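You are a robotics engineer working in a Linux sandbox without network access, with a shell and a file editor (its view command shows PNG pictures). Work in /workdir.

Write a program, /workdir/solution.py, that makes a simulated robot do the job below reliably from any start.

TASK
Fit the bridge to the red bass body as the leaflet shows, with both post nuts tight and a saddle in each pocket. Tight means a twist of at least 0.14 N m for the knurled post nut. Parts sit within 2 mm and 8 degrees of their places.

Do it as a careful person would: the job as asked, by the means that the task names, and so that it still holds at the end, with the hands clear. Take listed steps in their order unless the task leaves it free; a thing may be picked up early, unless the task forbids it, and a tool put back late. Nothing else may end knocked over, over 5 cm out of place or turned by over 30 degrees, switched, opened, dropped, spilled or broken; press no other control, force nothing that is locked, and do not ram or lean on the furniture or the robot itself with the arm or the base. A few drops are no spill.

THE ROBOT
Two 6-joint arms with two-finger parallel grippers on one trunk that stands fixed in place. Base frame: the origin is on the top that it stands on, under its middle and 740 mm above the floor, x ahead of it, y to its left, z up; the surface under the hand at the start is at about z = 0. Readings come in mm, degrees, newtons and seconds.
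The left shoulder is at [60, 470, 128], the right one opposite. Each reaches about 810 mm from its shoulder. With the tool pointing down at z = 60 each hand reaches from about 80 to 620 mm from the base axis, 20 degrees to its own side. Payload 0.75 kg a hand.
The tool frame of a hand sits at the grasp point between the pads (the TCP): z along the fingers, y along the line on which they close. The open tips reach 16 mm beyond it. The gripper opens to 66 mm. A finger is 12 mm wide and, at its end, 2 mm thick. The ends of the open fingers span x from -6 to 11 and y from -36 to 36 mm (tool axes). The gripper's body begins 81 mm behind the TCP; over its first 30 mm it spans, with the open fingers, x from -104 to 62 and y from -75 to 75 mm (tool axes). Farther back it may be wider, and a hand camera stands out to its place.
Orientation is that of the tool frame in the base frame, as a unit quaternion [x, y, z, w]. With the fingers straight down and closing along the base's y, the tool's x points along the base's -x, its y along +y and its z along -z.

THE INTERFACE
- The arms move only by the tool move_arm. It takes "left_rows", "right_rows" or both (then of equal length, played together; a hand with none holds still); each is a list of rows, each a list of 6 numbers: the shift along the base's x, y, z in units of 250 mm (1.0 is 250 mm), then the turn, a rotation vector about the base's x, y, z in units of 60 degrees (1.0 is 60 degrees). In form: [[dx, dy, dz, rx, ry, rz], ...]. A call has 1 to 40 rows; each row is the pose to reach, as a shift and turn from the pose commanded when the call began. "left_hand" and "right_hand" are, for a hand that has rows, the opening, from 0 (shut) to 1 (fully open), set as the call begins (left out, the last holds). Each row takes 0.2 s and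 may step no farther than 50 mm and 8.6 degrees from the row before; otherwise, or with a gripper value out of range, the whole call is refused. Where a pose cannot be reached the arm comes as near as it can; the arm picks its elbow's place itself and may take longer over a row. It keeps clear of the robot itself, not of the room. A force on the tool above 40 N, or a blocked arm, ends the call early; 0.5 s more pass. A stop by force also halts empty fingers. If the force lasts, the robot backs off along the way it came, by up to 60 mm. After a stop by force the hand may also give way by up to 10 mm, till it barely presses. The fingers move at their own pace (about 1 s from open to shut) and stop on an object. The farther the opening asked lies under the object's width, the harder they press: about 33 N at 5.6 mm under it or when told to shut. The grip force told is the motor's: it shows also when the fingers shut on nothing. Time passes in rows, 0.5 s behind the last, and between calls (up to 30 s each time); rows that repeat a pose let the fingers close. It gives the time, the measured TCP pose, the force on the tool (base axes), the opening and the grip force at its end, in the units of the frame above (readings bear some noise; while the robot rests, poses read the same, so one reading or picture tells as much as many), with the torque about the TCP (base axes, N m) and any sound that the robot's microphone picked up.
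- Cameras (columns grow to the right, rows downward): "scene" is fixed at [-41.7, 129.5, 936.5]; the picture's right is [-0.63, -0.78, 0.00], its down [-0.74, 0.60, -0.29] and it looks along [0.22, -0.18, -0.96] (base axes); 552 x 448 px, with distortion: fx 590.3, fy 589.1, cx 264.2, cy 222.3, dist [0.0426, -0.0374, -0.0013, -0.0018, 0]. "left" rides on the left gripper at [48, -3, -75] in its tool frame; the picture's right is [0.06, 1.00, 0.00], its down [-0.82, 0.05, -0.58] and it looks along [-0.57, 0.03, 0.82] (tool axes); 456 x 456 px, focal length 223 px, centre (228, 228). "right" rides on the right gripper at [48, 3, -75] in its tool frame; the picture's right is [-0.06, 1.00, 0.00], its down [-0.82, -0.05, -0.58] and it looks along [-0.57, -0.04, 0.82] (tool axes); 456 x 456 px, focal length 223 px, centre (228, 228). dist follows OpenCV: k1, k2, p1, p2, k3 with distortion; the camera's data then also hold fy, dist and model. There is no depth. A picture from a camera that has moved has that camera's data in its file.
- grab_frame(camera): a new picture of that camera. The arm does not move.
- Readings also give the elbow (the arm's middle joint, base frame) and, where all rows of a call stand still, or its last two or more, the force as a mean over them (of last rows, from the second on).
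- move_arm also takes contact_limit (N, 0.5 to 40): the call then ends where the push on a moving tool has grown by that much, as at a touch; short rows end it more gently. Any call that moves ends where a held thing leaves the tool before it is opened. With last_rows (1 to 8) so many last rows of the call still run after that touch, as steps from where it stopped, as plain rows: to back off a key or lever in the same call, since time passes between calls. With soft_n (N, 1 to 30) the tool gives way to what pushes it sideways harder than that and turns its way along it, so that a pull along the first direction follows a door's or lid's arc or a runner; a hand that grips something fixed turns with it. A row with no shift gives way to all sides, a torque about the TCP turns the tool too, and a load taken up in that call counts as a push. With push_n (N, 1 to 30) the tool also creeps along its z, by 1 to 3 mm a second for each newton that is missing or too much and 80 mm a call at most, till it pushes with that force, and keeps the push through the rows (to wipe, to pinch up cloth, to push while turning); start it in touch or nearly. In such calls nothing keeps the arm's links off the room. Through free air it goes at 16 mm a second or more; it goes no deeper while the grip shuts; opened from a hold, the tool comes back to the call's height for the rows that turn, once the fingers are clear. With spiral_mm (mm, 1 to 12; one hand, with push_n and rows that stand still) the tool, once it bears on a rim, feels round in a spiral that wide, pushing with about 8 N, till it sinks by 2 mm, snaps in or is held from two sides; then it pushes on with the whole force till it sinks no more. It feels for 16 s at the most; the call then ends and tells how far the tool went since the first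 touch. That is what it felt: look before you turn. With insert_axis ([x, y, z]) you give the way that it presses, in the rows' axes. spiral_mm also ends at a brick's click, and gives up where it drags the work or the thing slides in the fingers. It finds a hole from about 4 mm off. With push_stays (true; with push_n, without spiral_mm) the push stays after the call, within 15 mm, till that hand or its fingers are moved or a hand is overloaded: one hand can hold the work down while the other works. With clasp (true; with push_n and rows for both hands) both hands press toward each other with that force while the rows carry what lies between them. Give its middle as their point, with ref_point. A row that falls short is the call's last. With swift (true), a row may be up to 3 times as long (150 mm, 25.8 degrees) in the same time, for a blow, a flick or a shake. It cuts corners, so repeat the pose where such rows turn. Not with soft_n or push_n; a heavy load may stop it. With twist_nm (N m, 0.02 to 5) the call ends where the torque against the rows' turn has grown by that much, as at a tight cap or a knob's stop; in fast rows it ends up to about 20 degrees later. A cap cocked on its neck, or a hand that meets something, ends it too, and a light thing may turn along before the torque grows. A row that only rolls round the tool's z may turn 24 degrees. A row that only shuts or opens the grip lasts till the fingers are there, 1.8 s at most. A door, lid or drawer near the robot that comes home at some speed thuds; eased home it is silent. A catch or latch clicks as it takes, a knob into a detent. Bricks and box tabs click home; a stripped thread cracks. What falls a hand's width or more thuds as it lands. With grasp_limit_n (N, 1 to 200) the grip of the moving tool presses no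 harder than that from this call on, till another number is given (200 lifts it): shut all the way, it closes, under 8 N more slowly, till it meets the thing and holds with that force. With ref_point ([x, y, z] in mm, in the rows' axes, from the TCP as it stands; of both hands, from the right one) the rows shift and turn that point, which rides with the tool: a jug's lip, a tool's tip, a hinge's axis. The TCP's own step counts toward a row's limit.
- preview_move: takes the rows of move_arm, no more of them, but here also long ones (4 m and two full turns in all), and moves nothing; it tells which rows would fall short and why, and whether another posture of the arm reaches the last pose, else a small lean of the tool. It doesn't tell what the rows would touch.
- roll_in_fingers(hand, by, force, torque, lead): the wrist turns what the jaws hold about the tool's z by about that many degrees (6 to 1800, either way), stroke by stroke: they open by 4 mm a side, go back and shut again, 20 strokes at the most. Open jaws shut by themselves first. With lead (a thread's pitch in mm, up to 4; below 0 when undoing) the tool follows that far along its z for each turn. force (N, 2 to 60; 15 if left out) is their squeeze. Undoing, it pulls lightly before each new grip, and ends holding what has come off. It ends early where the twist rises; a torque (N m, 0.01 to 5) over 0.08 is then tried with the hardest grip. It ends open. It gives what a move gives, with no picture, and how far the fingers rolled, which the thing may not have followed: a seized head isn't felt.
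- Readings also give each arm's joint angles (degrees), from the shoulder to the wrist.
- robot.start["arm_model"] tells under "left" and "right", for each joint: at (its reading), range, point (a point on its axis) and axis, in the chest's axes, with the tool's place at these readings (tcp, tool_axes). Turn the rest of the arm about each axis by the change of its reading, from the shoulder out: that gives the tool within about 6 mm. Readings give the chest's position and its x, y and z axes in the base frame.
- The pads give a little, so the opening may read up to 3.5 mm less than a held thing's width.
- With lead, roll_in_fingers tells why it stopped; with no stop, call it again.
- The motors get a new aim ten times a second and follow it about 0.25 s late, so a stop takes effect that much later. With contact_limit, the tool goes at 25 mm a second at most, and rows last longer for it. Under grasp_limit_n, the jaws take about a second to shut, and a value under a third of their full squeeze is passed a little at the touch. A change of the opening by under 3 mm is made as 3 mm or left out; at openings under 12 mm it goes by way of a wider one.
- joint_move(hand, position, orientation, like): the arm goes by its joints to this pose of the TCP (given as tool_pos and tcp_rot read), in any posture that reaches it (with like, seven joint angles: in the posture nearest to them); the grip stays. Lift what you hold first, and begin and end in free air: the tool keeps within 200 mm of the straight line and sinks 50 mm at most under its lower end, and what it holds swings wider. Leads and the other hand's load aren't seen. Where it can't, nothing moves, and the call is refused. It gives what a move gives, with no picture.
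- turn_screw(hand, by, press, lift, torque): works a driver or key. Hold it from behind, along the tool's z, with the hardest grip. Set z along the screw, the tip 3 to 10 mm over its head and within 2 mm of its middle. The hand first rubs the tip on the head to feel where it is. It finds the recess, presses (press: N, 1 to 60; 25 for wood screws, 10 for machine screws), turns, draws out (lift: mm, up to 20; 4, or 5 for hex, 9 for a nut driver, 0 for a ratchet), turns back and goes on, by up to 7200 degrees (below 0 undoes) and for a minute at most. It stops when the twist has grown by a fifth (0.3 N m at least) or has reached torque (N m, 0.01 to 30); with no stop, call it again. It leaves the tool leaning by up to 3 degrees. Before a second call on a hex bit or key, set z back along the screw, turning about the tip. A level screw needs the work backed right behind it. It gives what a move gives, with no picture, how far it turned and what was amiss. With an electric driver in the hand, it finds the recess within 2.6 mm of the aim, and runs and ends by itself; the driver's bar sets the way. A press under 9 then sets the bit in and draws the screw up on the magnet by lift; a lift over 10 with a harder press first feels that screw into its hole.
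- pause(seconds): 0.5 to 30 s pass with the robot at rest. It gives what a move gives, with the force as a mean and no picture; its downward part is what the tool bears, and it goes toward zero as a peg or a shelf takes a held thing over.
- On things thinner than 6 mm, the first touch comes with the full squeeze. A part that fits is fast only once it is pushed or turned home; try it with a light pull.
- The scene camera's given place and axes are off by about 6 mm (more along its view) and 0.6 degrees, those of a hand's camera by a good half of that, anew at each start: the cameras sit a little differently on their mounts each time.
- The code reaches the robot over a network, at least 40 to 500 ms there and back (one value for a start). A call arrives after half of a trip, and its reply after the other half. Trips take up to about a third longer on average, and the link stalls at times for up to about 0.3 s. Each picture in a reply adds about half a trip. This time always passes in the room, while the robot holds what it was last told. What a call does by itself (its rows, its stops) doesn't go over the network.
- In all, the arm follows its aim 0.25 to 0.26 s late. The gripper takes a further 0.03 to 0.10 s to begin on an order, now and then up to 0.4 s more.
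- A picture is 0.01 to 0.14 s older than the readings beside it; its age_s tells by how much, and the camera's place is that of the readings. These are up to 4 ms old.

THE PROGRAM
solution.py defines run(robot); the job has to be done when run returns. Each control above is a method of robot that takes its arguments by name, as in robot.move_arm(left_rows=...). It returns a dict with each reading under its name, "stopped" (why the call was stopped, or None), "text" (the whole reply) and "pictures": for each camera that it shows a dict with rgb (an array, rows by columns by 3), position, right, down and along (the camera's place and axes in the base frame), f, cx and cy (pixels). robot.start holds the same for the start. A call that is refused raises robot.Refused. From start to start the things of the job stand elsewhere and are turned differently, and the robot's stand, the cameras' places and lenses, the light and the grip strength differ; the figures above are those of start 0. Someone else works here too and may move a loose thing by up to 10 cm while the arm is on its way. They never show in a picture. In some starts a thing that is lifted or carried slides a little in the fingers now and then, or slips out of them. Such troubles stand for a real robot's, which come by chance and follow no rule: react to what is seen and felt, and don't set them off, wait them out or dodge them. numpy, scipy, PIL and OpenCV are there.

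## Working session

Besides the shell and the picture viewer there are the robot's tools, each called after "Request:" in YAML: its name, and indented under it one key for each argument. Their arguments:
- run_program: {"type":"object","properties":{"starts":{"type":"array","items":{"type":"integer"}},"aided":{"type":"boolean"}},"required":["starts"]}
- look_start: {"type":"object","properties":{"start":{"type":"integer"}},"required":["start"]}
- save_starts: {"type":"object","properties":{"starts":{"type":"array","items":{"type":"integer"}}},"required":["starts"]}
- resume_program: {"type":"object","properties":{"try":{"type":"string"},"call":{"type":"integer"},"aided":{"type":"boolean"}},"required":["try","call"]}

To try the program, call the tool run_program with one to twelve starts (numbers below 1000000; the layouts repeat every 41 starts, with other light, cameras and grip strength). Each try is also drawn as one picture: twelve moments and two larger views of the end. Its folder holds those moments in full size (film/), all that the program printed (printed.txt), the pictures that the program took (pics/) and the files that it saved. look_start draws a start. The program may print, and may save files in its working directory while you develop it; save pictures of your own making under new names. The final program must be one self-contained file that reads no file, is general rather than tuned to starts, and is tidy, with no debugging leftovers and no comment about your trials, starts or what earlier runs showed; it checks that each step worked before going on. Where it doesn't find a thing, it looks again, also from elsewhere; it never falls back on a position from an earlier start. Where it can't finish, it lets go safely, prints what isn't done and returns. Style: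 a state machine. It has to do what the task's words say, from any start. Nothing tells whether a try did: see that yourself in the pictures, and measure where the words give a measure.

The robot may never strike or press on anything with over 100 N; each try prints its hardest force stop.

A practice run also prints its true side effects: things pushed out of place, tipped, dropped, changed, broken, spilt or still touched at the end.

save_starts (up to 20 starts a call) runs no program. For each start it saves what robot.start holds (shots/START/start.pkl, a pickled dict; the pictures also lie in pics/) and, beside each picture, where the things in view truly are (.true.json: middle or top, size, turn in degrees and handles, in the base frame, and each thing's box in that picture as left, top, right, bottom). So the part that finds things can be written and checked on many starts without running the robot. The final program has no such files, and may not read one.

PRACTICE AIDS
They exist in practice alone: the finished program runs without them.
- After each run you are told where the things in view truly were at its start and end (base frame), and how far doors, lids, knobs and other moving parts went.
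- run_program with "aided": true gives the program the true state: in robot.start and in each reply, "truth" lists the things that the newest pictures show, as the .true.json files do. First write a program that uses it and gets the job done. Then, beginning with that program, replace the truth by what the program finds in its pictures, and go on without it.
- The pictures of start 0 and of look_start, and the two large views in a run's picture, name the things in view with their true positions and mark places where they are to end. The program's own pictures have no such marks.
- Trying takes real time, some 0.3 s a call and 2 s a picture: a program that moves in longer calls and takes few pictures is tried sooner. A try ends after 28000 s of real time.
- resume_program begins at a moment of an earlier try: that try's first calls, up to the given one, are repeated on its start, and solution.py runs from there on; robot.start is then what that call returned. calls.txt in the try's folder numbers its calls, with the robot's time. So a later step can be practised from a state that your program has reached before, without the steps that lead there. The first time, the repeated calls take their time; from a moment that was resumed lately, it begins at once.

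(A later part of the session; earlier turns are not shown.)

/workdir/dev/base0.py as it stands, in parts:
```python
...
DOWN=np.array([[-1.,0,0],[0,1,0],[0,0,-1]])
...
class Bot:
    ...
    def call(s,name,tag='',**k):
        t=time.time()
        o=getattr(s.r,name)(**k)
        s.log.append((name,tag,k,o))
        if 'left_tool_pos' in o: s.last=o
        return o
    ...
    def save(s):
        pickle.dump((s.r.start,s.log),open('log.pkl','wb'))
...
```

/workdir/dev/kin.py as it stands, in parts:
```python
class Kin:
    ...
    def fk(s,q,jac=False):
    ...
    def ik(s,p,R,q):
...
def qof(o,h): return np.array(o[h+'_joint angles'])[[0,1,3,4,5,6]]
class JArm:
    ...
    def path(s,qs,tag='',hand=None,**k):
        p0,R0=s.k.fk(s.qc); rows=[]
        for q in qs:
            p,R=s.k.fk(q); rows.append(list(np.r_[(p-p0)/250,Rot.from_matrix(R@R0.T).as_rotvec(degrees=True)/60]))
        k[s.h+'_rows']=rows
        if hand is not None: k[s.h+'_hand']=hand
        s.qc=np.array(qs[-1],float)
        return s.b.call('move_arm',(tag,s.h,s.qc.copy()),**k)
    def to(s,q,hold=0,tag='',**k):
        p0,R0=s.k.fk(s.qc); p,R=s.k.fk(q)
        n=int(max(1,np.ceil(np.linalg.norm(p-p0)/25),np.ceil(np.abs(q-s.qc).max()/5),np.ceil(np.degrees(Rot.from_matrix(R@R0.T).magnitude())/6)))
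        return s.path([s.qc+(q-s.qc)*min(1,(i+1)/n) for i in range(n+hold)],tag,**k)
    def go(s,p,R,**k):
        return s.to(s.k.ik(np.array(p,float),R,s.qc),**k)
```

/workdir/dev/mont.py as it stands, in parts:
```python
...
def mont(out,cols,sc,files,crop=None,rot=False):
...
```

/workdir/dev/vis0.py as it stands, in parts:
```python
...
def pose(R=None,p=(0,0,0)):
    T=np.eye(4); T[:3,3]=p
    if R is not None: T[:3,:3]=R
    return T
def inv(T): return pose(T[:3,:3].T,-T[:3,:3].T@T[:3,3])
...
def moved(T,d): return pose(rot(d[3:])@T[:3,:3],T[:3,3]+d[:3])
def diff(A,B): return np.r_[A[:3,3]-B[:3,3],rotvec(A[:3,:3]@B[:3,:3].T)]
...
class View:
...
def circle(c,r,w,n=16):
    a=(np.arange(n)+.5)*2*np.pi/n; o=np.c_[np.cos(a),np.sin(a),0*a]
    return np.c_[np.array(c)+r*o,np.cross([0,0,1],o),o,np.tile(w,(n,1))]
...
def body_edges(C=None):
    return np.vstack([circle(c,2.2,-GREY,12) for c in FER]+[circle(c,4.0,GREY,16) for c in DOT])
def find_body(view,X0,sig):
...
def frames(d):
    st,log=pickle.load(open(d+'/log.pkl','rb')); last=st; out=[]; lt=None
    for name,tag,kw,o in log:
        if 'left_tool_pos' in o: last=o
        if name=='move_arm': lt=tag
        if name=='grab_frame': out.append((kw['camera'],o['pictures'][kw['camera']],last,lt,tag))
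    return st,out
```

```bash
cd /workdir; sed -i 's/^FER=.*/FER=np.array([[x,41.3,42.3] for x in ROW]); DOT=np.array([[x,y,49.5] for y in(-75.9,-160.9) for x in ROW])/; s/circle(c,2.2,-GREY,12)/circle(c,2.0,-GREY,12)/' dev/vis0.py; python3 dev/a5.py >/dev/null; cat > dev/a6.py <<'E'
exec(open('/workdir/dev/base0.py').read()); exec(open('/workdir/dev/kin.py').read()); exec(open('/workdir/dev/vis0.py').read())
from scipy.optimize import least_squares
data=pickle.load(open('tmp/cal.pkl','rb'))
def grav(k,q):
    # lever arms (m) of weights at elbow, wrist, tool about each joint
    R=np.eye(3); t=np.zeros(3); A=[];P=[]
    for a,p,d in zip(k.ax,k.pt,np.radians(q-k.q0)):
        A.append(R@a);P.append(R@p+t); Q=Rot.from_rotvec(a*d).as_matrix(); t=t+R@(p-Q@p); R=R@Q
    tcp=R@k.p0+t; ms=[(.8,(P[1]+P[2])/2+.3*(P[2]-P[1]),1),(.75,(P[2]+P[4])/2,3),(.9,P[4]+.45*(tcp-P[4]),5)]
    return np.array([sum(m*np.cross(c-P[j],[0,0,-9.81e-3])@A[j] for m,c,l in ms if l>=j) for j in range(6)])
for key,d in data.items():
    k=Kin.__new__(Kin); k.__dict__=d[0]['kin']
    Ms=[inv(f['tool'])@f['T'] for f in d]; M=Ms[0]; M=moved(M,np.mean([diff(m,M) for m in Ms],0))
    for f in d:
        TN=f['T']@inv(M); f['qn']=k.ik(TN[:3,3],TN[:3,:3],f['q']); f['g']=grav(k,f['qn']); f['W']=np.linalg.cholesky(np.linalg.inv(f['info']['cov']*.15+np.diag([.15,.15,.15,.03,.03,.03])**2)).T
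    print(key,'M scatter',np.std([diff(m,M) for m in Ms],0))
    def pred(x,f):
        p,R=k.fk(f['qn']+x[:6]+x[6:12]*f['g']+x[24:30]*np.sin(np.radians(f['qn']))+x[30:36]*np.cos(np.radians(f['qn'])))
        C=pose(R,p)@moved(M,x[12:18])
        return diff(f['T']@inv(C)@moved(f['B'],x[18:24]),f['X'])
    for name,sg in dict(off=[3]*6+[1e-4]*6+[4,4,4,.5,.5,.5]+[1,1,1e-3,1e-3,1e-3,.1]+[1e-4]*12,sag=[3]*6+[1]*6+[4,4,4,.5,.5,.5]+[1,1,1e-3,1e-3,1e-3,.1]+[1e-4]*12,
            z=[3]*6+[1]*6+[4,4,4,.5,.5,.5]+[5,5,5,1,1,1]+[1e-4]*12,ecc=[3]*6+[1]*6+[4,4,4,.5,.5,.5]+[5,5,5,1,1,1]+[1]*12).items():
        sg=np.array(sg)
        s=least_squares(lambda y:np.r_[np.concatenate([f['W']@pred(y*sg,f) for f in d]),y],np.zeros(36),method='lm'); x=s.x*sg
        print('  ',name,'chi',round(2*s.cost/len(d),1),'rms',np.std([pred(x,f) for f in d],0),'off',x[:6],'sag',x[7:11],'cam',x[12:18],'B',x[18:24] if name in('z','ecc') else '')
E
python3 dev/a6.py
```

```text
(0, 'right') M scatter [1.03 1.19 0.22 0.1  0.12 0.04]
   off chi 6.3 rms [0.2  0.15 0.31 0.08 0.09 0.03] off [ 0.66 -0.05  0.18 -2.73  0.46  3.92] sag [ 0. -0. -0. -0.] cam [ 3.53 -0.4  -5.33 -0.15  0.05  0.12] B 
   sag chi 6.1 rms [0.2  0.15 0.31 0.08 0.09 0.03] off [ 0.65 -0.08  0.19 -2.72  0.44  3.91] sag [ 0.    0.01 -0.07 -0.11] cam [ 3.53 -0.39 -5.48 -0.15  0.05  0.12] B 
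   z chi 5.3 rms [0.19 0.14 0.3  0.08 0.09 0.03] off [ 0.48 -0.29  0.2  -2.73  0.47  3.97] sag [-0.   -0.02 -0.28 -0.1 ] cam [ 3.55 -0.4  -5.76 -0.15  0.04  0.12] B [-0.12  2.32  2.77  0.27 -0.21 -0.45]
   ecc chi 4.9 rms [0.18 0.12 0.28 0.07 0.09 0.03] off [ 0.45 -0.65  0.73 -2.51  0.3   3.94] sag [-0.01 -0.06 -0.1   0.03] cam [ 3.55 -0.37 -5.31 -0.14  0.05  0.12] B [-0.76  1.09  1.72  0.13 -0.12 -0.42]
(0, 'left') M scatter [0.18 0.21 0.16 0.05 0.05 0.03]
   off chi 15.0 rms [0.14 0.2  0.26 0.06 0.09 0.06] off [ 0.63 -0.02 -0.29 -1.61  1.73  0.22] sag [-0.  0.  0.  0.] cam [ 2.51 -1.45 -1.47  0.04  0.09  0.01] B 
   sag chi 13.8 rms [0.17 0.21 0.27 0.05 0.08 0.06] off [ 0.57  0.02  0.39 -1.51  1.76  0.15] sag [-0.02 -0.16  0.33  0.05] cam [ 2.45 -1.43 -0.83  0.03  0.12  0.01] B 
   z chi 4.2 rms [0.15 0.15 0.2  0.02 0.08 0.04] off [ 0.5  -0.23 -0.15 -1.78  1.63 -0.13] sag [-0.   -0.03  0.2   0.16] cam [ 2.14 -1.69 -0.32 -0.03  0.15  0.02] B [-1.89  4.49  1.24 -0.14 -0.62  0.1 ]
   ecc chi 2.7 rms [0.11 0.12 0.15 0.02 0.08 0.03] off [ 0.15 -1.02 -0.34 -1.89  1.75 -0.19] sag [ 0.09 -0.04 -0.03  0.6 ] cam [ 2.2  -1.73 -0.17 -0.03  0.13  0.03] B [-1.96  4.49 -1.3   0.02 -0.55  0.09]
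(2, 'right') M scatter [0.89 1.08 0.23 0.06 0.05 0.04]
   off chi 9.2 rms [0.14 0.2  0.23 0.06 0.1  0.05] off [ 0.21  0.01 -0.5  -1.11  1.02  2.63] sag [-0.  0.  0.  0.] cam [-3.33 -2.25  4.5  -0.   -0.19  0.1 ] B 
   sag chi 8.8 rms [0.15 0.16 0.26 0.06 0.1  0.05] off [ 0.18 -0.03 -0.88 -1.11  1.02  2.59] sag [ 0.    0.11  0.13 -0.04] cam [-3.34 -2.23  4.56 -0.01 -0.19  0.1 ] B 
   z chi 4.2 rms [0.14 0.12 0.22 0.06 0.1  0.03] off [ 0.12  0.17 -0.58 -1.26  1.16  2.73] sag [-0.01 -0.03 -0.12  0.02] cam [-3.35 -2.19  3.8  -0.01 -0.19  0.1 ] B [ 0.55  3.2   1.11 -0.13 -0.29 -0.39]
   ecc chi 3.8 rms [0.12 0.11 0.21 0.06 0.1  0.03] off [ 0.48  0.61 -1.29 -0.71  1.21  2.7 ] sag [-0.15  0.16  0.09  0.01] cam [-3.39 -2.19  4.63 -0.01 -0.19  0.1 ] B [ 0.55  2.92 -0.61 -0.22 -0.22 -0.38]
(2, 'left') M scatter [0.22 0.21 0.15 0.05 0.03 0.05]
   off chi 19.4 rms [0.33 0.49 0.7  0.11 0.16 0.07] off [-0.36 -0.08  0.46  1.11 -0.91 -0.54] sag [ 0. -0. -0. -0.] cam [-6.13  3.84  0.    0.01 -0.04 -0.03] B 
   sag chi 16.2 rms [0.34 0.43 0.54 0.12 0.17 0.06] off [-0.36 -0.36  0.55  1.12 -0.98 -0.57] sag [ 0.03  0.   -0.26  0.04] cam [-6.08  3.76 -0.62 -0.02 -0.02 -0.03] B 
   z chi 8.5 rms [0.27 0.49 0.55 0.11 0.17 0.03] off [-0.31 -0.37  0.52  1.23 -1.24 -0.45] sag [ 0.01 -0.02  0.04  0.59] cam [-5.64  4.1   2.22  0.03 -0.14 -0.04] B [ 0.05  0.5   0.71 -0.54  0.08 -0.13]
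   ecc chi 5.4 rms [0.23 0.29 0.34 0.09 0.16 0.03] off [-0.31 -0.56 -0.13  1.22 -0.83 -0.66] sag [0.07 0.05 0.98 1.07] cam [-5.61  4.    1.74  0.03 -0.13 -0.03] B [ 0.67 -0.97  0.2  -0.64 -0.01 -0.17]
(4, 'right') M scatter [1.2  0.9  0.32 0.06 0.04 0.05]
   off chi 25.4 rms [0.29 0.34 0.44 0.1  0.16 0.07] off [ 0.27 -0.31 -0.29 -0.18 -0.76 -0.72] sag [0. 0. 0. 0.] cam [-0.16  2.73 -0.9  -0.05 -0.32 -0.06] B 
   sag chi 24.7 rms [0.3  0.31 0.44 0.1  0.16 0.07] off [ 0.21 -0.4  -1.02 -0.17 -0.78 -0.8 ] sag [ 0.01  0.21  0.06 -0.14] cam [-0.17  2.76 -0.93 -0.05 -0.33 -0.06] B 
   z chi 6.2 rms [0.19 0.13 0.38 0.09 0.17 0.03] off [ 0.36 -0.49 -0.23 -0.52 -0.59 -0.74] sag [ 0.   -0.04 -0.11  0.11] cam [-0.21  2.89 -1.6  -0.04 -0.33 -0.06] B [ 2.81  4.25  2.46 -0.14 -0.74  0.04]
   ecc chi 6.0 rms [0.18 0.13 0.37 0.09 0.17 0.03] off [ 0.08 -0.87  0.11 -0.5  -0.74 -0.76] sag [ 0.06 -0.05 -0.18  0.14] cam [-0.2   2.9  -1.2  -0.03 -0.33 -0.06] B [ 2.42  3.65  1.69 -0.21 -0.69  0.06]
(4, 'left') M scatter [0.12 0.14 0.15 0.03 0.05 0.03]
   off chi 24.5 rms [0.2  0.41 0.26 0.08 0.13 0.05] off [ 3.21  1.2  -0.63 -9.41  0.17  4.49] sag [ 0.  0. -0.  0.] cam [ 2.29  0.09 -2.21  0.17  0.11 -0.13] B 
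   sag chi 21.8 rms [0.24 0.33 0.21 0.05 0.19 0.04] off [ 3.28  1.77 -1.   -9.6   0.04  4.6 ] sag [-0.01 -0.01 -1.31  0.34] cam [ 2.3   0.19 -4.47  0.18  0.1  -0.13] B 
   z chi 11.8 rms [0.22 0.32 0.17 0.06 0.13 0.05] off [ 3.21  0.55 -0.76 -9.37  0.14  4.59] sag [ 0.02  0.04 -0.4   0.42] cam [ 3.07 -0.05 -1.86  0.14 -0.09 -0.13] B [-2.3   8.59  4.39 -0.6  -0.01 -0.08]
   ecc chi 6.3 rms [0.15 0.14 0.18 0.05 0.11 0.03] off [ 2.75 -0.13 -0.33 -8.57  1.33  4.32] sag [ 0.13  0.18 -0.91 -0.84] cam [ 3.02  0.01 -0.29  0.13 -0.05 -0.12] B [-1.44  7.44  1.32 -0.48 -0.2  -0.29]
(23, 'right') M scatter [1.   1.04 0.29 0.06 0.06 0.05]
   off chi 6.2 rms [0.14 0.19 0.24 0.06 0.09 0.03] off [ 0.97  0.31 -0.21 -3.41  0.57  1.69] sag [ 0. -0. -0.  0.] cam [ 2.56 -1.21 -3.16 -0.08  0.14  0.06] B 
   sag chi 5.9 rms [0.13 0.19 0.24 0.06 0.08 0.03] off [ 1.01  0.31  0.08 -3.42  0.59  1.74] sag [-0.   -0.08 -0.04  0.18] cam [ 2.55 -1.23 -3.05 -0.09  0.14  0.07] B 
   z chi 3.5 rms [0.11 0.14 0.2  0.05 0.08 0.03] off [ 0.83  0.32 -0.14 -3.3   0.55  1.71] sag [ 0.01 -0.01 -0.05  0.01] cam [ 2.53 -1.24 -3.28 -0.08  0.15  0.07] B [-1.16 -1.08 -0.43  0.01  0.28 -0.23]
   ecc chi 3.1 rms [0.1  0.13 0.17 0.05 0.08 0.03] off [ 0.21  0.52 -0.42 -3.28  0.6   1.71] sag [-0.06  0.03 -0.34  0.05] cam [ 2.5  -1.23 -3.1  -0.08  0.15  0.07] B [-1.29 -0.96 -1.27 -0.05  0.33 -0.21]
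(23, 'left') M scatter [0.2  0.22 0.08 0.06 0.04 0.03]
   off chi 31.4 rms [0.32 0.53 0.66 0.3  0.2  0.09] off [ 0.24 -0.05 -0.07  1.12 -1.49 -1.36] sag [ 0. -0. -0. -0.] cam [ 1.17  0.04 -2.6  -0.04  0.04  0.04] B 
   sag chi 28.6 rms [0.3  0.53 0.71 0.3  0.23 0.07] off [ 0.27  0.34  1.63  1.01 -1.65 -1.37] sag [-0.02 -0.44 -0.77 -0.03] cam [ 1.27 -0.1  -4.41 -0.05  0.04  0.04] B 
   z chi 26.7 rms [0.28 0.53 0.73 0.29 0.23 0.06] off [ 0.22 -0.44  1.36  1.03 -1.8  -1.52] sag [-0.01 -0.35 -0.59  0.32] cam [ 1.52 -0.22 -2.46 -0.06 -0.05  0.04] B [ 0.63 -1.1   5.1  -0.73 -0.4  -0.05]
   ecc chi 25.1 rms [0.28 0.49 0.75 0.29 0.23 0.06] off [ 0.75  0.05  1.96  1.81 -2.25 -1.53] sag [ 0.04 -0.44 -0.75  0.43] cam [ 1.38 -0.27 -3.2  -0.08 -0.01  0.05] B [ 0.25 -0.02  3.76 -0.55 -0.41 -0.01]
```

```bash
cd /workdir; cat > dev/plot.py <<'E'
import numpy as np,cv2
def plot(panels,out,cols=2,W=800,H=260):
    ims=[]; col=[(200,0,0),(0,0,220),(0,150,0),(0,140,220),(160,0,160),(120,120,0),(90,90,90)]
    for title,series in panels:
        im=np.full((H,W,3),255,np.uint8); S=[(np.arange(len(s)),np.array(s,float)) if np.ndim(s)==1 else (np.array(s[0],float),np.array(s[1],float)) for s in series]
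        xs=np.concatenate([s[0] for s in S]); ys=np.concatenate([s[1] for s in S]); x0,x1,y0,y1=xs.min(),xs.max()+1e-9,ys.min(),ys.max()+1e-9
        f=lambda x,y:(int(45+(x-x0)/(x1-x0)*(W-55)),int(H-18-(y-y0)/(y1-y0)*(H-36)))
        def ticks(a,b):
            st=10**np.floor(np.log10((b-a)/4)); st*=[k for k in(1,2,5,10) if (b-a)/(st*k)<=9][0]; return np.arange(np.ceil(a/st)*st,b,st)
        for y in ticks(y0,y1): cv2.line(im,f(x0,y),f(x1,y),(225,)*3); cv2.putText(im,'%g'%round(y,3),(2,f(x0,y)[1]+4),0,.38,(0,0,0))
        for x in ticks(x0,x1): cv2.line(im,f(x,y0),f(x,y1),(225,)*3); cv2.putText(im,'%g'%round(x,3),(f(x,y0)[0]-8,H-4),0,.38,(0,0,0))
        for c,(x,y) in zip(col,S):
            p=np.array([f(a,b) for a,b in zip(x,y)]); cv2.polylines(im,[p],False,c,1,cv2.LINE_AA)
            for q in p: cv2.circle(im,tuple(q),2,c,-1)
        cv2.putText(im,str(title),(50,12),0,.45,(0,0,0)); ims.append(im)
    while len(ims)%cols: ims.append(ims[0]*0)
    cv2.imwrite(out,np.vstack([np.hstack(ims[r:r+cols]) for r in range(0,len(ims),cols)]))
E
cat > dev/a7.py <<'E'
for f in('base0','kin','vis0','plot'): exec(open(f'/workdir/dev/{f}.py').read())
st,fr=frames('runs/006_start4'); k=Kin(st,'right'); Q=[];C=[]
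for i,(h,pic,o,tag,_) in enumerate(fr):
    v=View(pic); Tt=pose(Rot.from_quat(o[h+'_tcp_rot']).as_matrix(),o[h+'_tool_pos'])
    if i==0: M=inv(Tt)@v.T
    TN=v.T@inv(M); Q.append(k.ik(TN[:3,3],TN[:3,:3],qof(o,h))); C.append(tag[2])
Q=np.array(Q);C=np.array(C)
plot([(f'q{j}-cmd',[Q[:,j]-C[:,j],(C[:,j]-C[0,j])*.1+np.mean(Q[:,j]-C[:,j])]) for j in range(6)],'tmp/a.png')
st,fr=frames('runs/007_start0')
import sys; sys.path.insert(0,'dev'); from mont import mont
mont('tmp/b.png',4,1,[pic['rgb'][...,::-1] for h,pic,o,tag,t in fr if t][:8]); print([(t[1],o['right_width'],o['right_gripper_force']) for h,pic,o,tag,t in fr if t])
E
python3 dev/a7.py
```

```text
[(1, 66.0, 0.0), (0.75, 50.0, 0.1), (0.5, 33.0, 0.1), (0.4, 26.0, 0.1), (0.3, 20.0, 0.1), (0.2, 13.0, 0.1), (0.1, 6.0, 0.1), (0, 0.0, 26.5), (1, 66.0, 0.1)]
```

View /workdir/tmp/a.png

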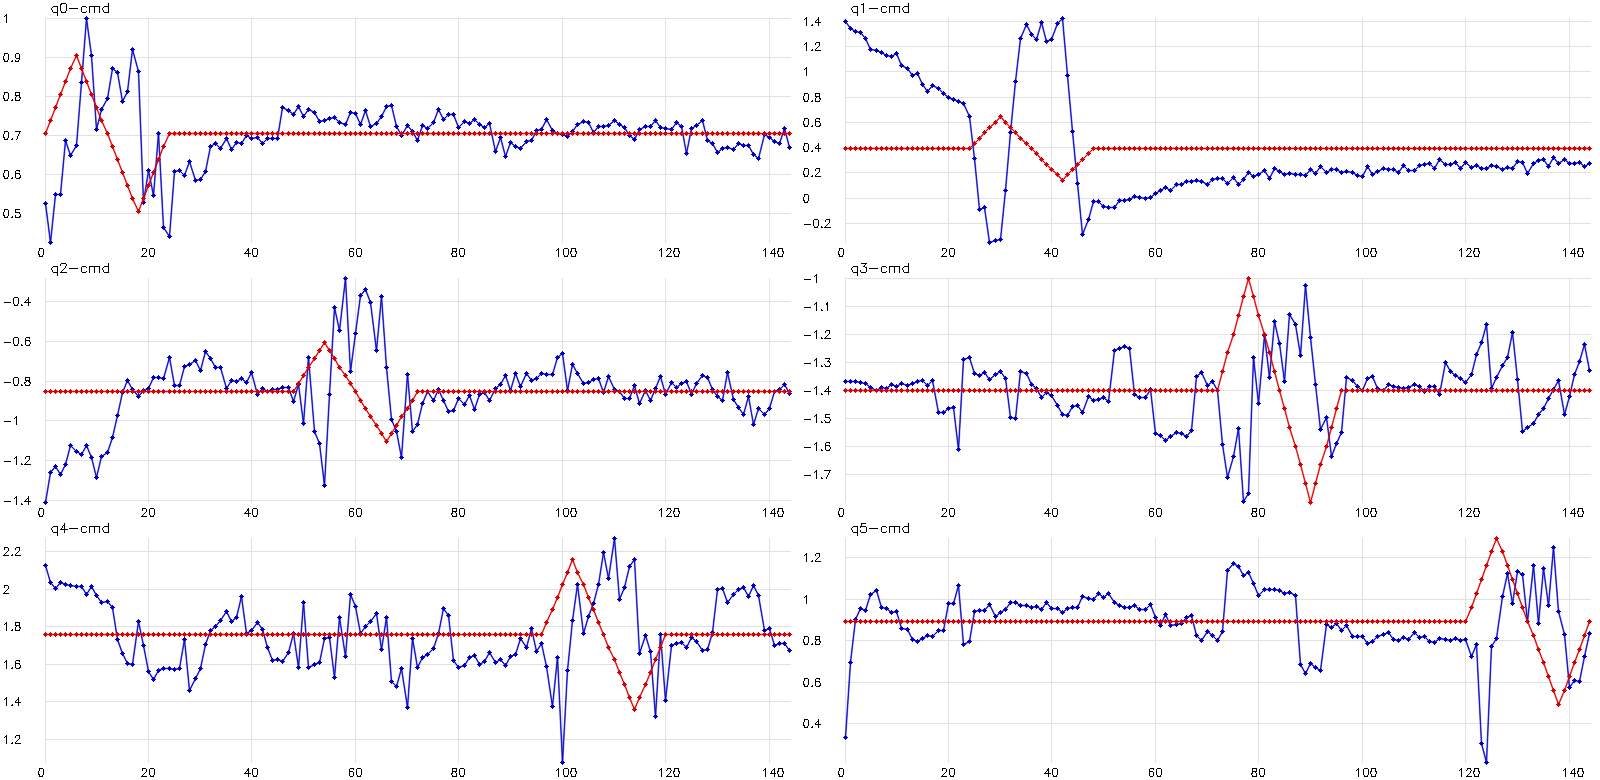

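View /workdir/tmp/b.png

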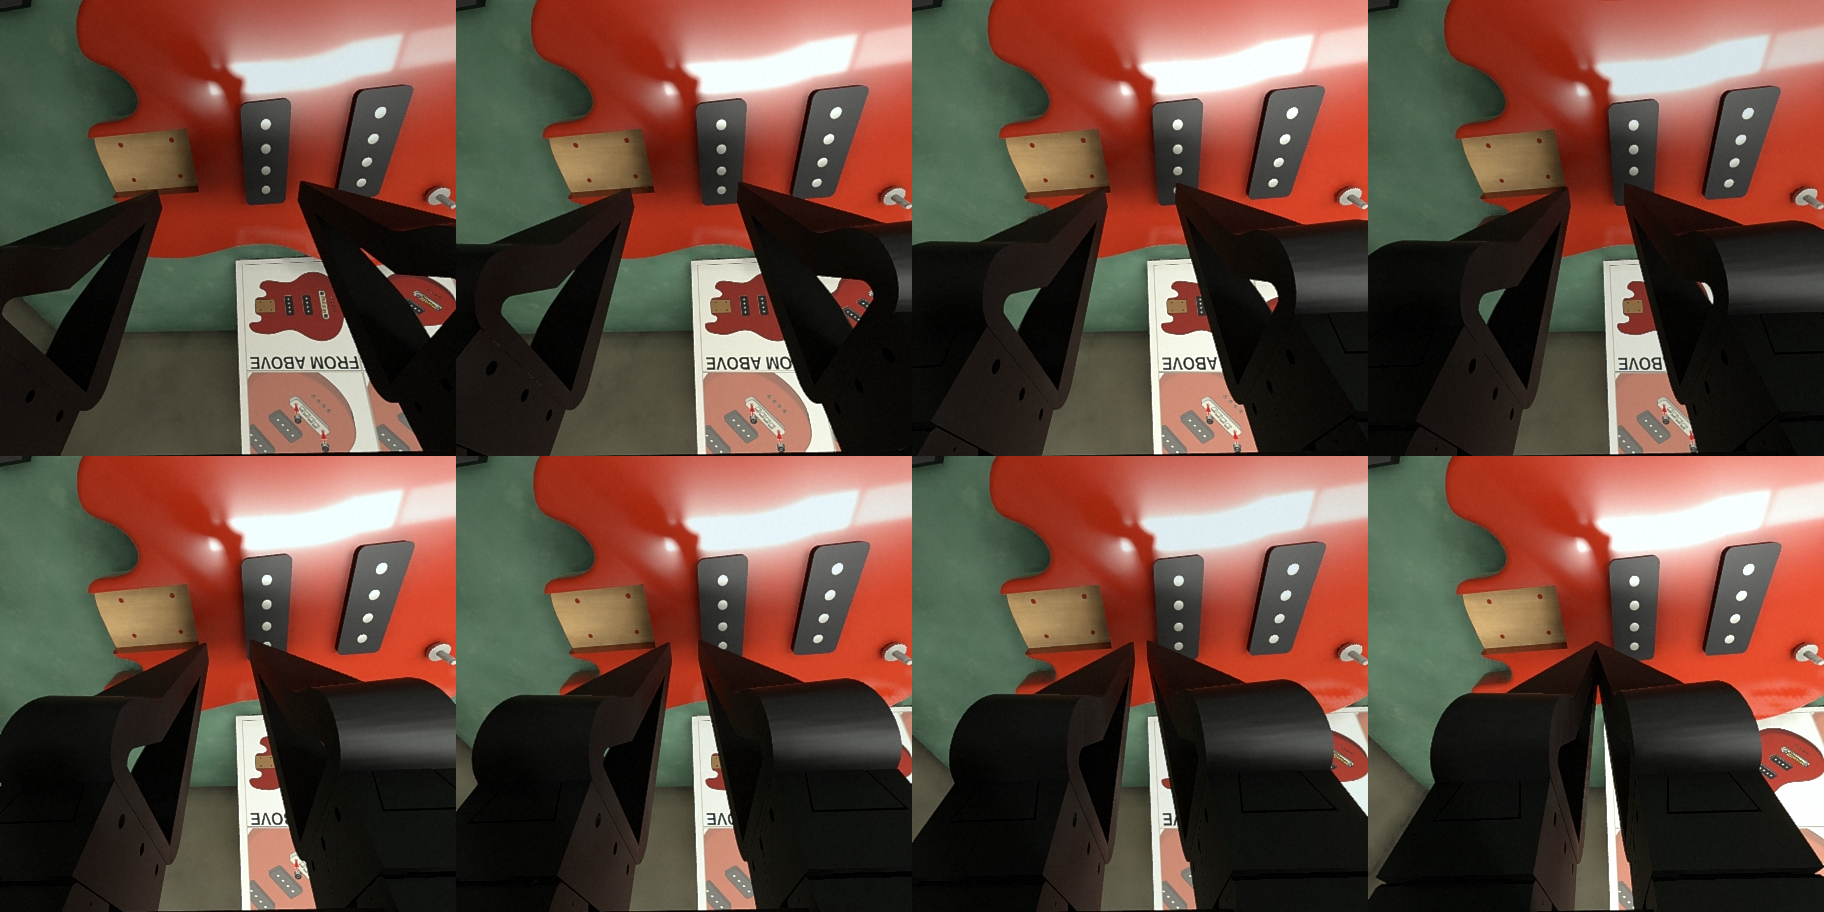

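```bash
cd /workdir; cat > dev/e4.py <<'E'
def run(robot):
    b=Bot(robot)
    try:
        a=JArm(b,'right'); a.qc=a.k.ik(b.pose('right')[0],DOWN,a.qc)
        a.go([283,-100,120],DOWN,hold=2)
        q0=a.qc.copy()
        for i in range(8): b.call('pause',('p','right',a.qc.copy()),seconds=0.5)
        for i in range(6): a.to(a.qc,tag='z')
        for j in (0,1,2,3,4):
            amp=[.6,1.4,.9,.9,.9][j]
            seq=np.r_[np.arange(1,11),np.arange(9,-11,-1),np.arange(-9,1)]/10*amp
            for v in seq:
                q=q0.copy(); q[j]+=v
                a.to(q,hold=0,tag=j)
                if abs(abs(v)-amp)<1e-6:
                    for i in range(2): b.call('pause',('p','right',a.qc.copy()),seconds=0.5)
    finally:
        b.save()
E
cat dev/base0.py dev/kin.py dev/e4.py > solution.py
python3 - <<'E'
for f in('base0','kin','vis0'): exec(open(f'/workdir/dev/{f}.py').read())
st,fr=frames('runs/007_start0')
import sys; sys.path.insert(0,'dev'); from mont import mont
L=[pic['rgb'][...,::-1] for h,pic,o,tag,t in fr if t]
g=lambda i:(255*(i/255.)**.5).astype(np.uint8)
a=cv2.resize(g(L[0])[165:456,:],None,fx=3.5,fy=3.5,interpolation=cv2.INTER_CUBIC)
b=np.hstack([cv2.resize(g(L[k])[170:240,c-33:c+33],(399,423),interpolation=cv2.INTER_CUBIC) for k,c in((0,150),(0,310),(4,228),(7,228))])
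cv2.imwrite('tmp/b.png',np.vstack([a,b]))
E
```

```text
(no output)
```

Request:
run_program:
  starts: [4]
  aided: true

```text
start 4: the program ran to its end; ended at 228 s after 235 calls; force stops 0; side effects: none; picture: runs/008_start4/film.png
truly, at the start (base frame, mm): bridge bar middle [360.0, 64.0, 5.0], turned -91.0 degrees; brass saddle middle [386.0, 16.0, 8.0], turned 92.0 degrees; brass saddle middle [303.0, 107.0, 8.0], turned 45.0 degrees; brass saddle middle [121.0, 156.0, 8.0], turned 85.0 degrees; brass saddle middle [373.0, 160.0, 8.0], turned -76.0 degrees; knurled post nut middle [252.0, 131.0, 5.0], turned -58.0 degrees; knurled post nut middle [359.0, 114.0, 5.0], turned 101.0 degrees; wound coil middle [328.0, 260.0, 6.0], turned -93.0 degrees; wound coil middle [268.0, 260.0, 6.0], turned -88.0 degrees; bridge leaflet middle [545.0, -59.0, 133.0], turned -90.0 degrees; pole piece middle [201.0, 243.0, 19.0], turned 90.0 degrees; pole piece middle [201.0, 277.0, 19.0], turned 90.0 degrees; pole piece middle [201.0, 209.0, 19.0], turned 90.0 degrees; red bass body middle [283.0, -224.0, 32.0], turned -90.0 degrees; pole piece middle [201.0, 311.0, 19.0], turned 90.0 degrees; pole piece middle [165.0, 243.0, 19.0], turned 90.0 degrees
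truly, at the end (base frame, mm): bridge bar middle [360.0, 64.0, 5.0], turned -91.0 degrees; brass saddle middle [386.0, 16.0, 8.0], turned 92.0 degrees; brass saddle middle [303.0, 107.0, 8.0], turned 45.0 degrees; brass saddle middle [121.0, 156.0, 8.0], turned 85.0 degrees; brass saddle middle [373.0, 160.0, 8.0], turned -76.0 degrees; knurled post nut middle [252.0, 131.0, 5.0], turned -58.0 degrees; knurled post nut middle [359.0, 114.0, 5.0], turned 101.0 degrees; red bass body middle [283.0, -224.0, 32.0], turned -90.0 degrees; wound coil middle [328.0, 260.0, 6.0], turned -93.0 degrees; wound coil middle [268.0, 260.0, 6.0], turned -88.0 degrees; pole piece middle [201.0, 243.0, 19.0], turned 90.0 degrees; pole piece middle [201.0, 277.0, 19.0], turned 90.0 degrees; pole piece middle [201.0, 209.0, 19.0], turned 90.0 degrees; pole piece middle [201.0, 311.0, 19.0], turned 90.0 degrees; bridge leaflet middle [545.0, -59.0, 133.0], turned -90.0 degrees; pole piece middle [165.0, 243.0, 19.0], turned 90.0 degrees
```

View /workdir/tmp/b.png

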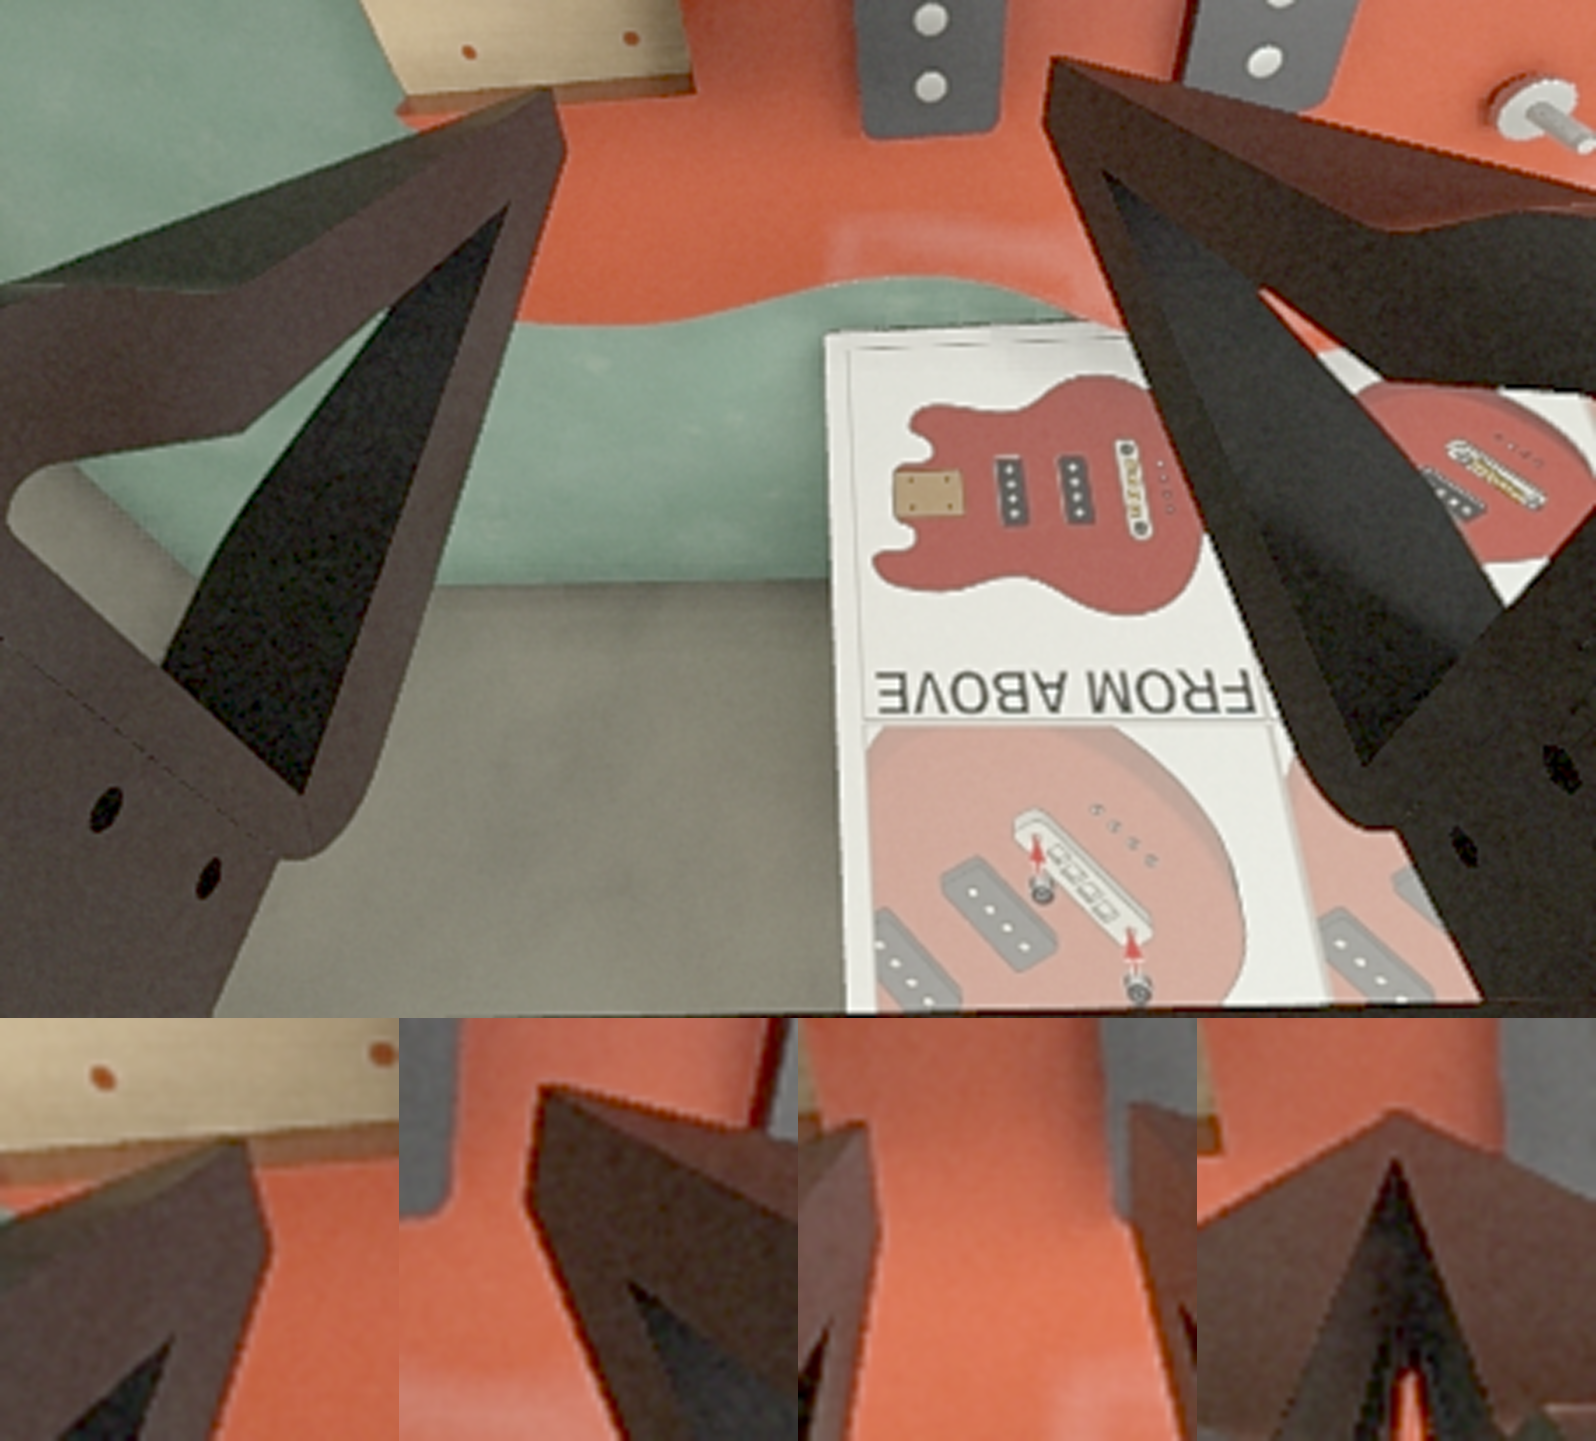

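```bash
cd /workdir; cat > dev/a8.py <<'E'
for f in('base0','kin','vis0','plot'): exec(open(f'/workdir/dev/{f}.py').read())
st,log=pickle.load(open('runs/008_start4/log.pkl','rb')); k=Kin(st,'right'); Q=[];C=[];tg=[];P=[];h='right'
for name,tag,kw,o in log:
    Tt=pose(Rot.from_quat(o[h+'_tcp_rot']).as_matrix(),o[h+'_tool_pos'])
    Q.append((k.ik(Tt[:3,3],Tt[:3,:3],qof(o,h))+qof(o,h))/2); C.append(tag[2]); tg.append(tag[0]); P.append(Tt[:3,3])
Q=np.array(Q);C=np.array(C);P=np.array(P)
print(P[:16]); print(Q[:16]-C[:16])
pan=[]
for j in range(5):
    idx=[i for i,t in enumerate(tg) if t==j]; s=slice(idx[0]-1,idx[-1]+1)
    pan.append((f'q{j}',[Q[s,j]-C[0,j],C[s,j]-C[0,j]]))
pan.append(('pos',[P[:,i]-P[0,i] for i in range(3)]))
plot(pan,'tmp/a.png',H=330)
E
python3 dev/a8.py
```

```text
[[ 283.  -102.7  117. ]
 [ 282.9 -102.8  117.1]
 [ 282.9 -102.9  117.2]
 [ 282.8 -102.6  117.1]
 [ 282.7 -102.7  117.2]
 [ 282.6 -102.8  117.3]
 [ 282.5 -102.9  117.3]
 [ 282.5 -102.9  117.4]
 [ 282.8 -103.   117.4]
 [ 282.8 -103.   117.5]
 [ 282.7 -103.   117.5]
 [ 282.7 -103.1  117.6]
 [ 282.7 -103.1  117.7]
 [ 282.6 -103.1  117.7]
 [ 282.6 -103.1  117.8]
 [ 282.6 -103.1  117.9]]
[[-0.12  0.73 -0.47 -0.13  1.3  -0.23]
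 [-0.12  0.71 -0.46 -0.13  1.26 -0.23]
 [-0.11  0.6  -0.33 -0.15  1.16 -0.22]
 [-0.1   0.62 -0.35 -0.15  1.11 -0.15]
 [-0.1   0.61 -0.29 -0.15  1.11 -0.15]
 [-0.09  0.54 -0.27 -0.15  1.11 -0.15]
 [-0.09  0.53 -0.25 -0.15  1.11 -0.15]
 [-0.1   0.49 -0.21 -0.12  1.05 -0.17]
 [-0.12  0.5  -0.17 -0.12  1.05 -0.19]
 [-0.1   0.43 -0.15 -0.17  1.02 -0.21]
 [-0.1   0.42 -0.14 -0.17  0.97 -0.2 ]
 [-0.1   0.41 -0.14 -0.17  0.98 -0.21]
 [-0.1   0.41 -0.14 -0.17  0.98 -0.21]
 [-0.09  0.4  -0.14 -0.17  0.98 -0.2 ]
 [-0.04  0.35 -0.14 -0.17  0.99 -0.2 ]
 [-0.1   0.35 -0.15 -0.17  1.   -0.2 ]]
```

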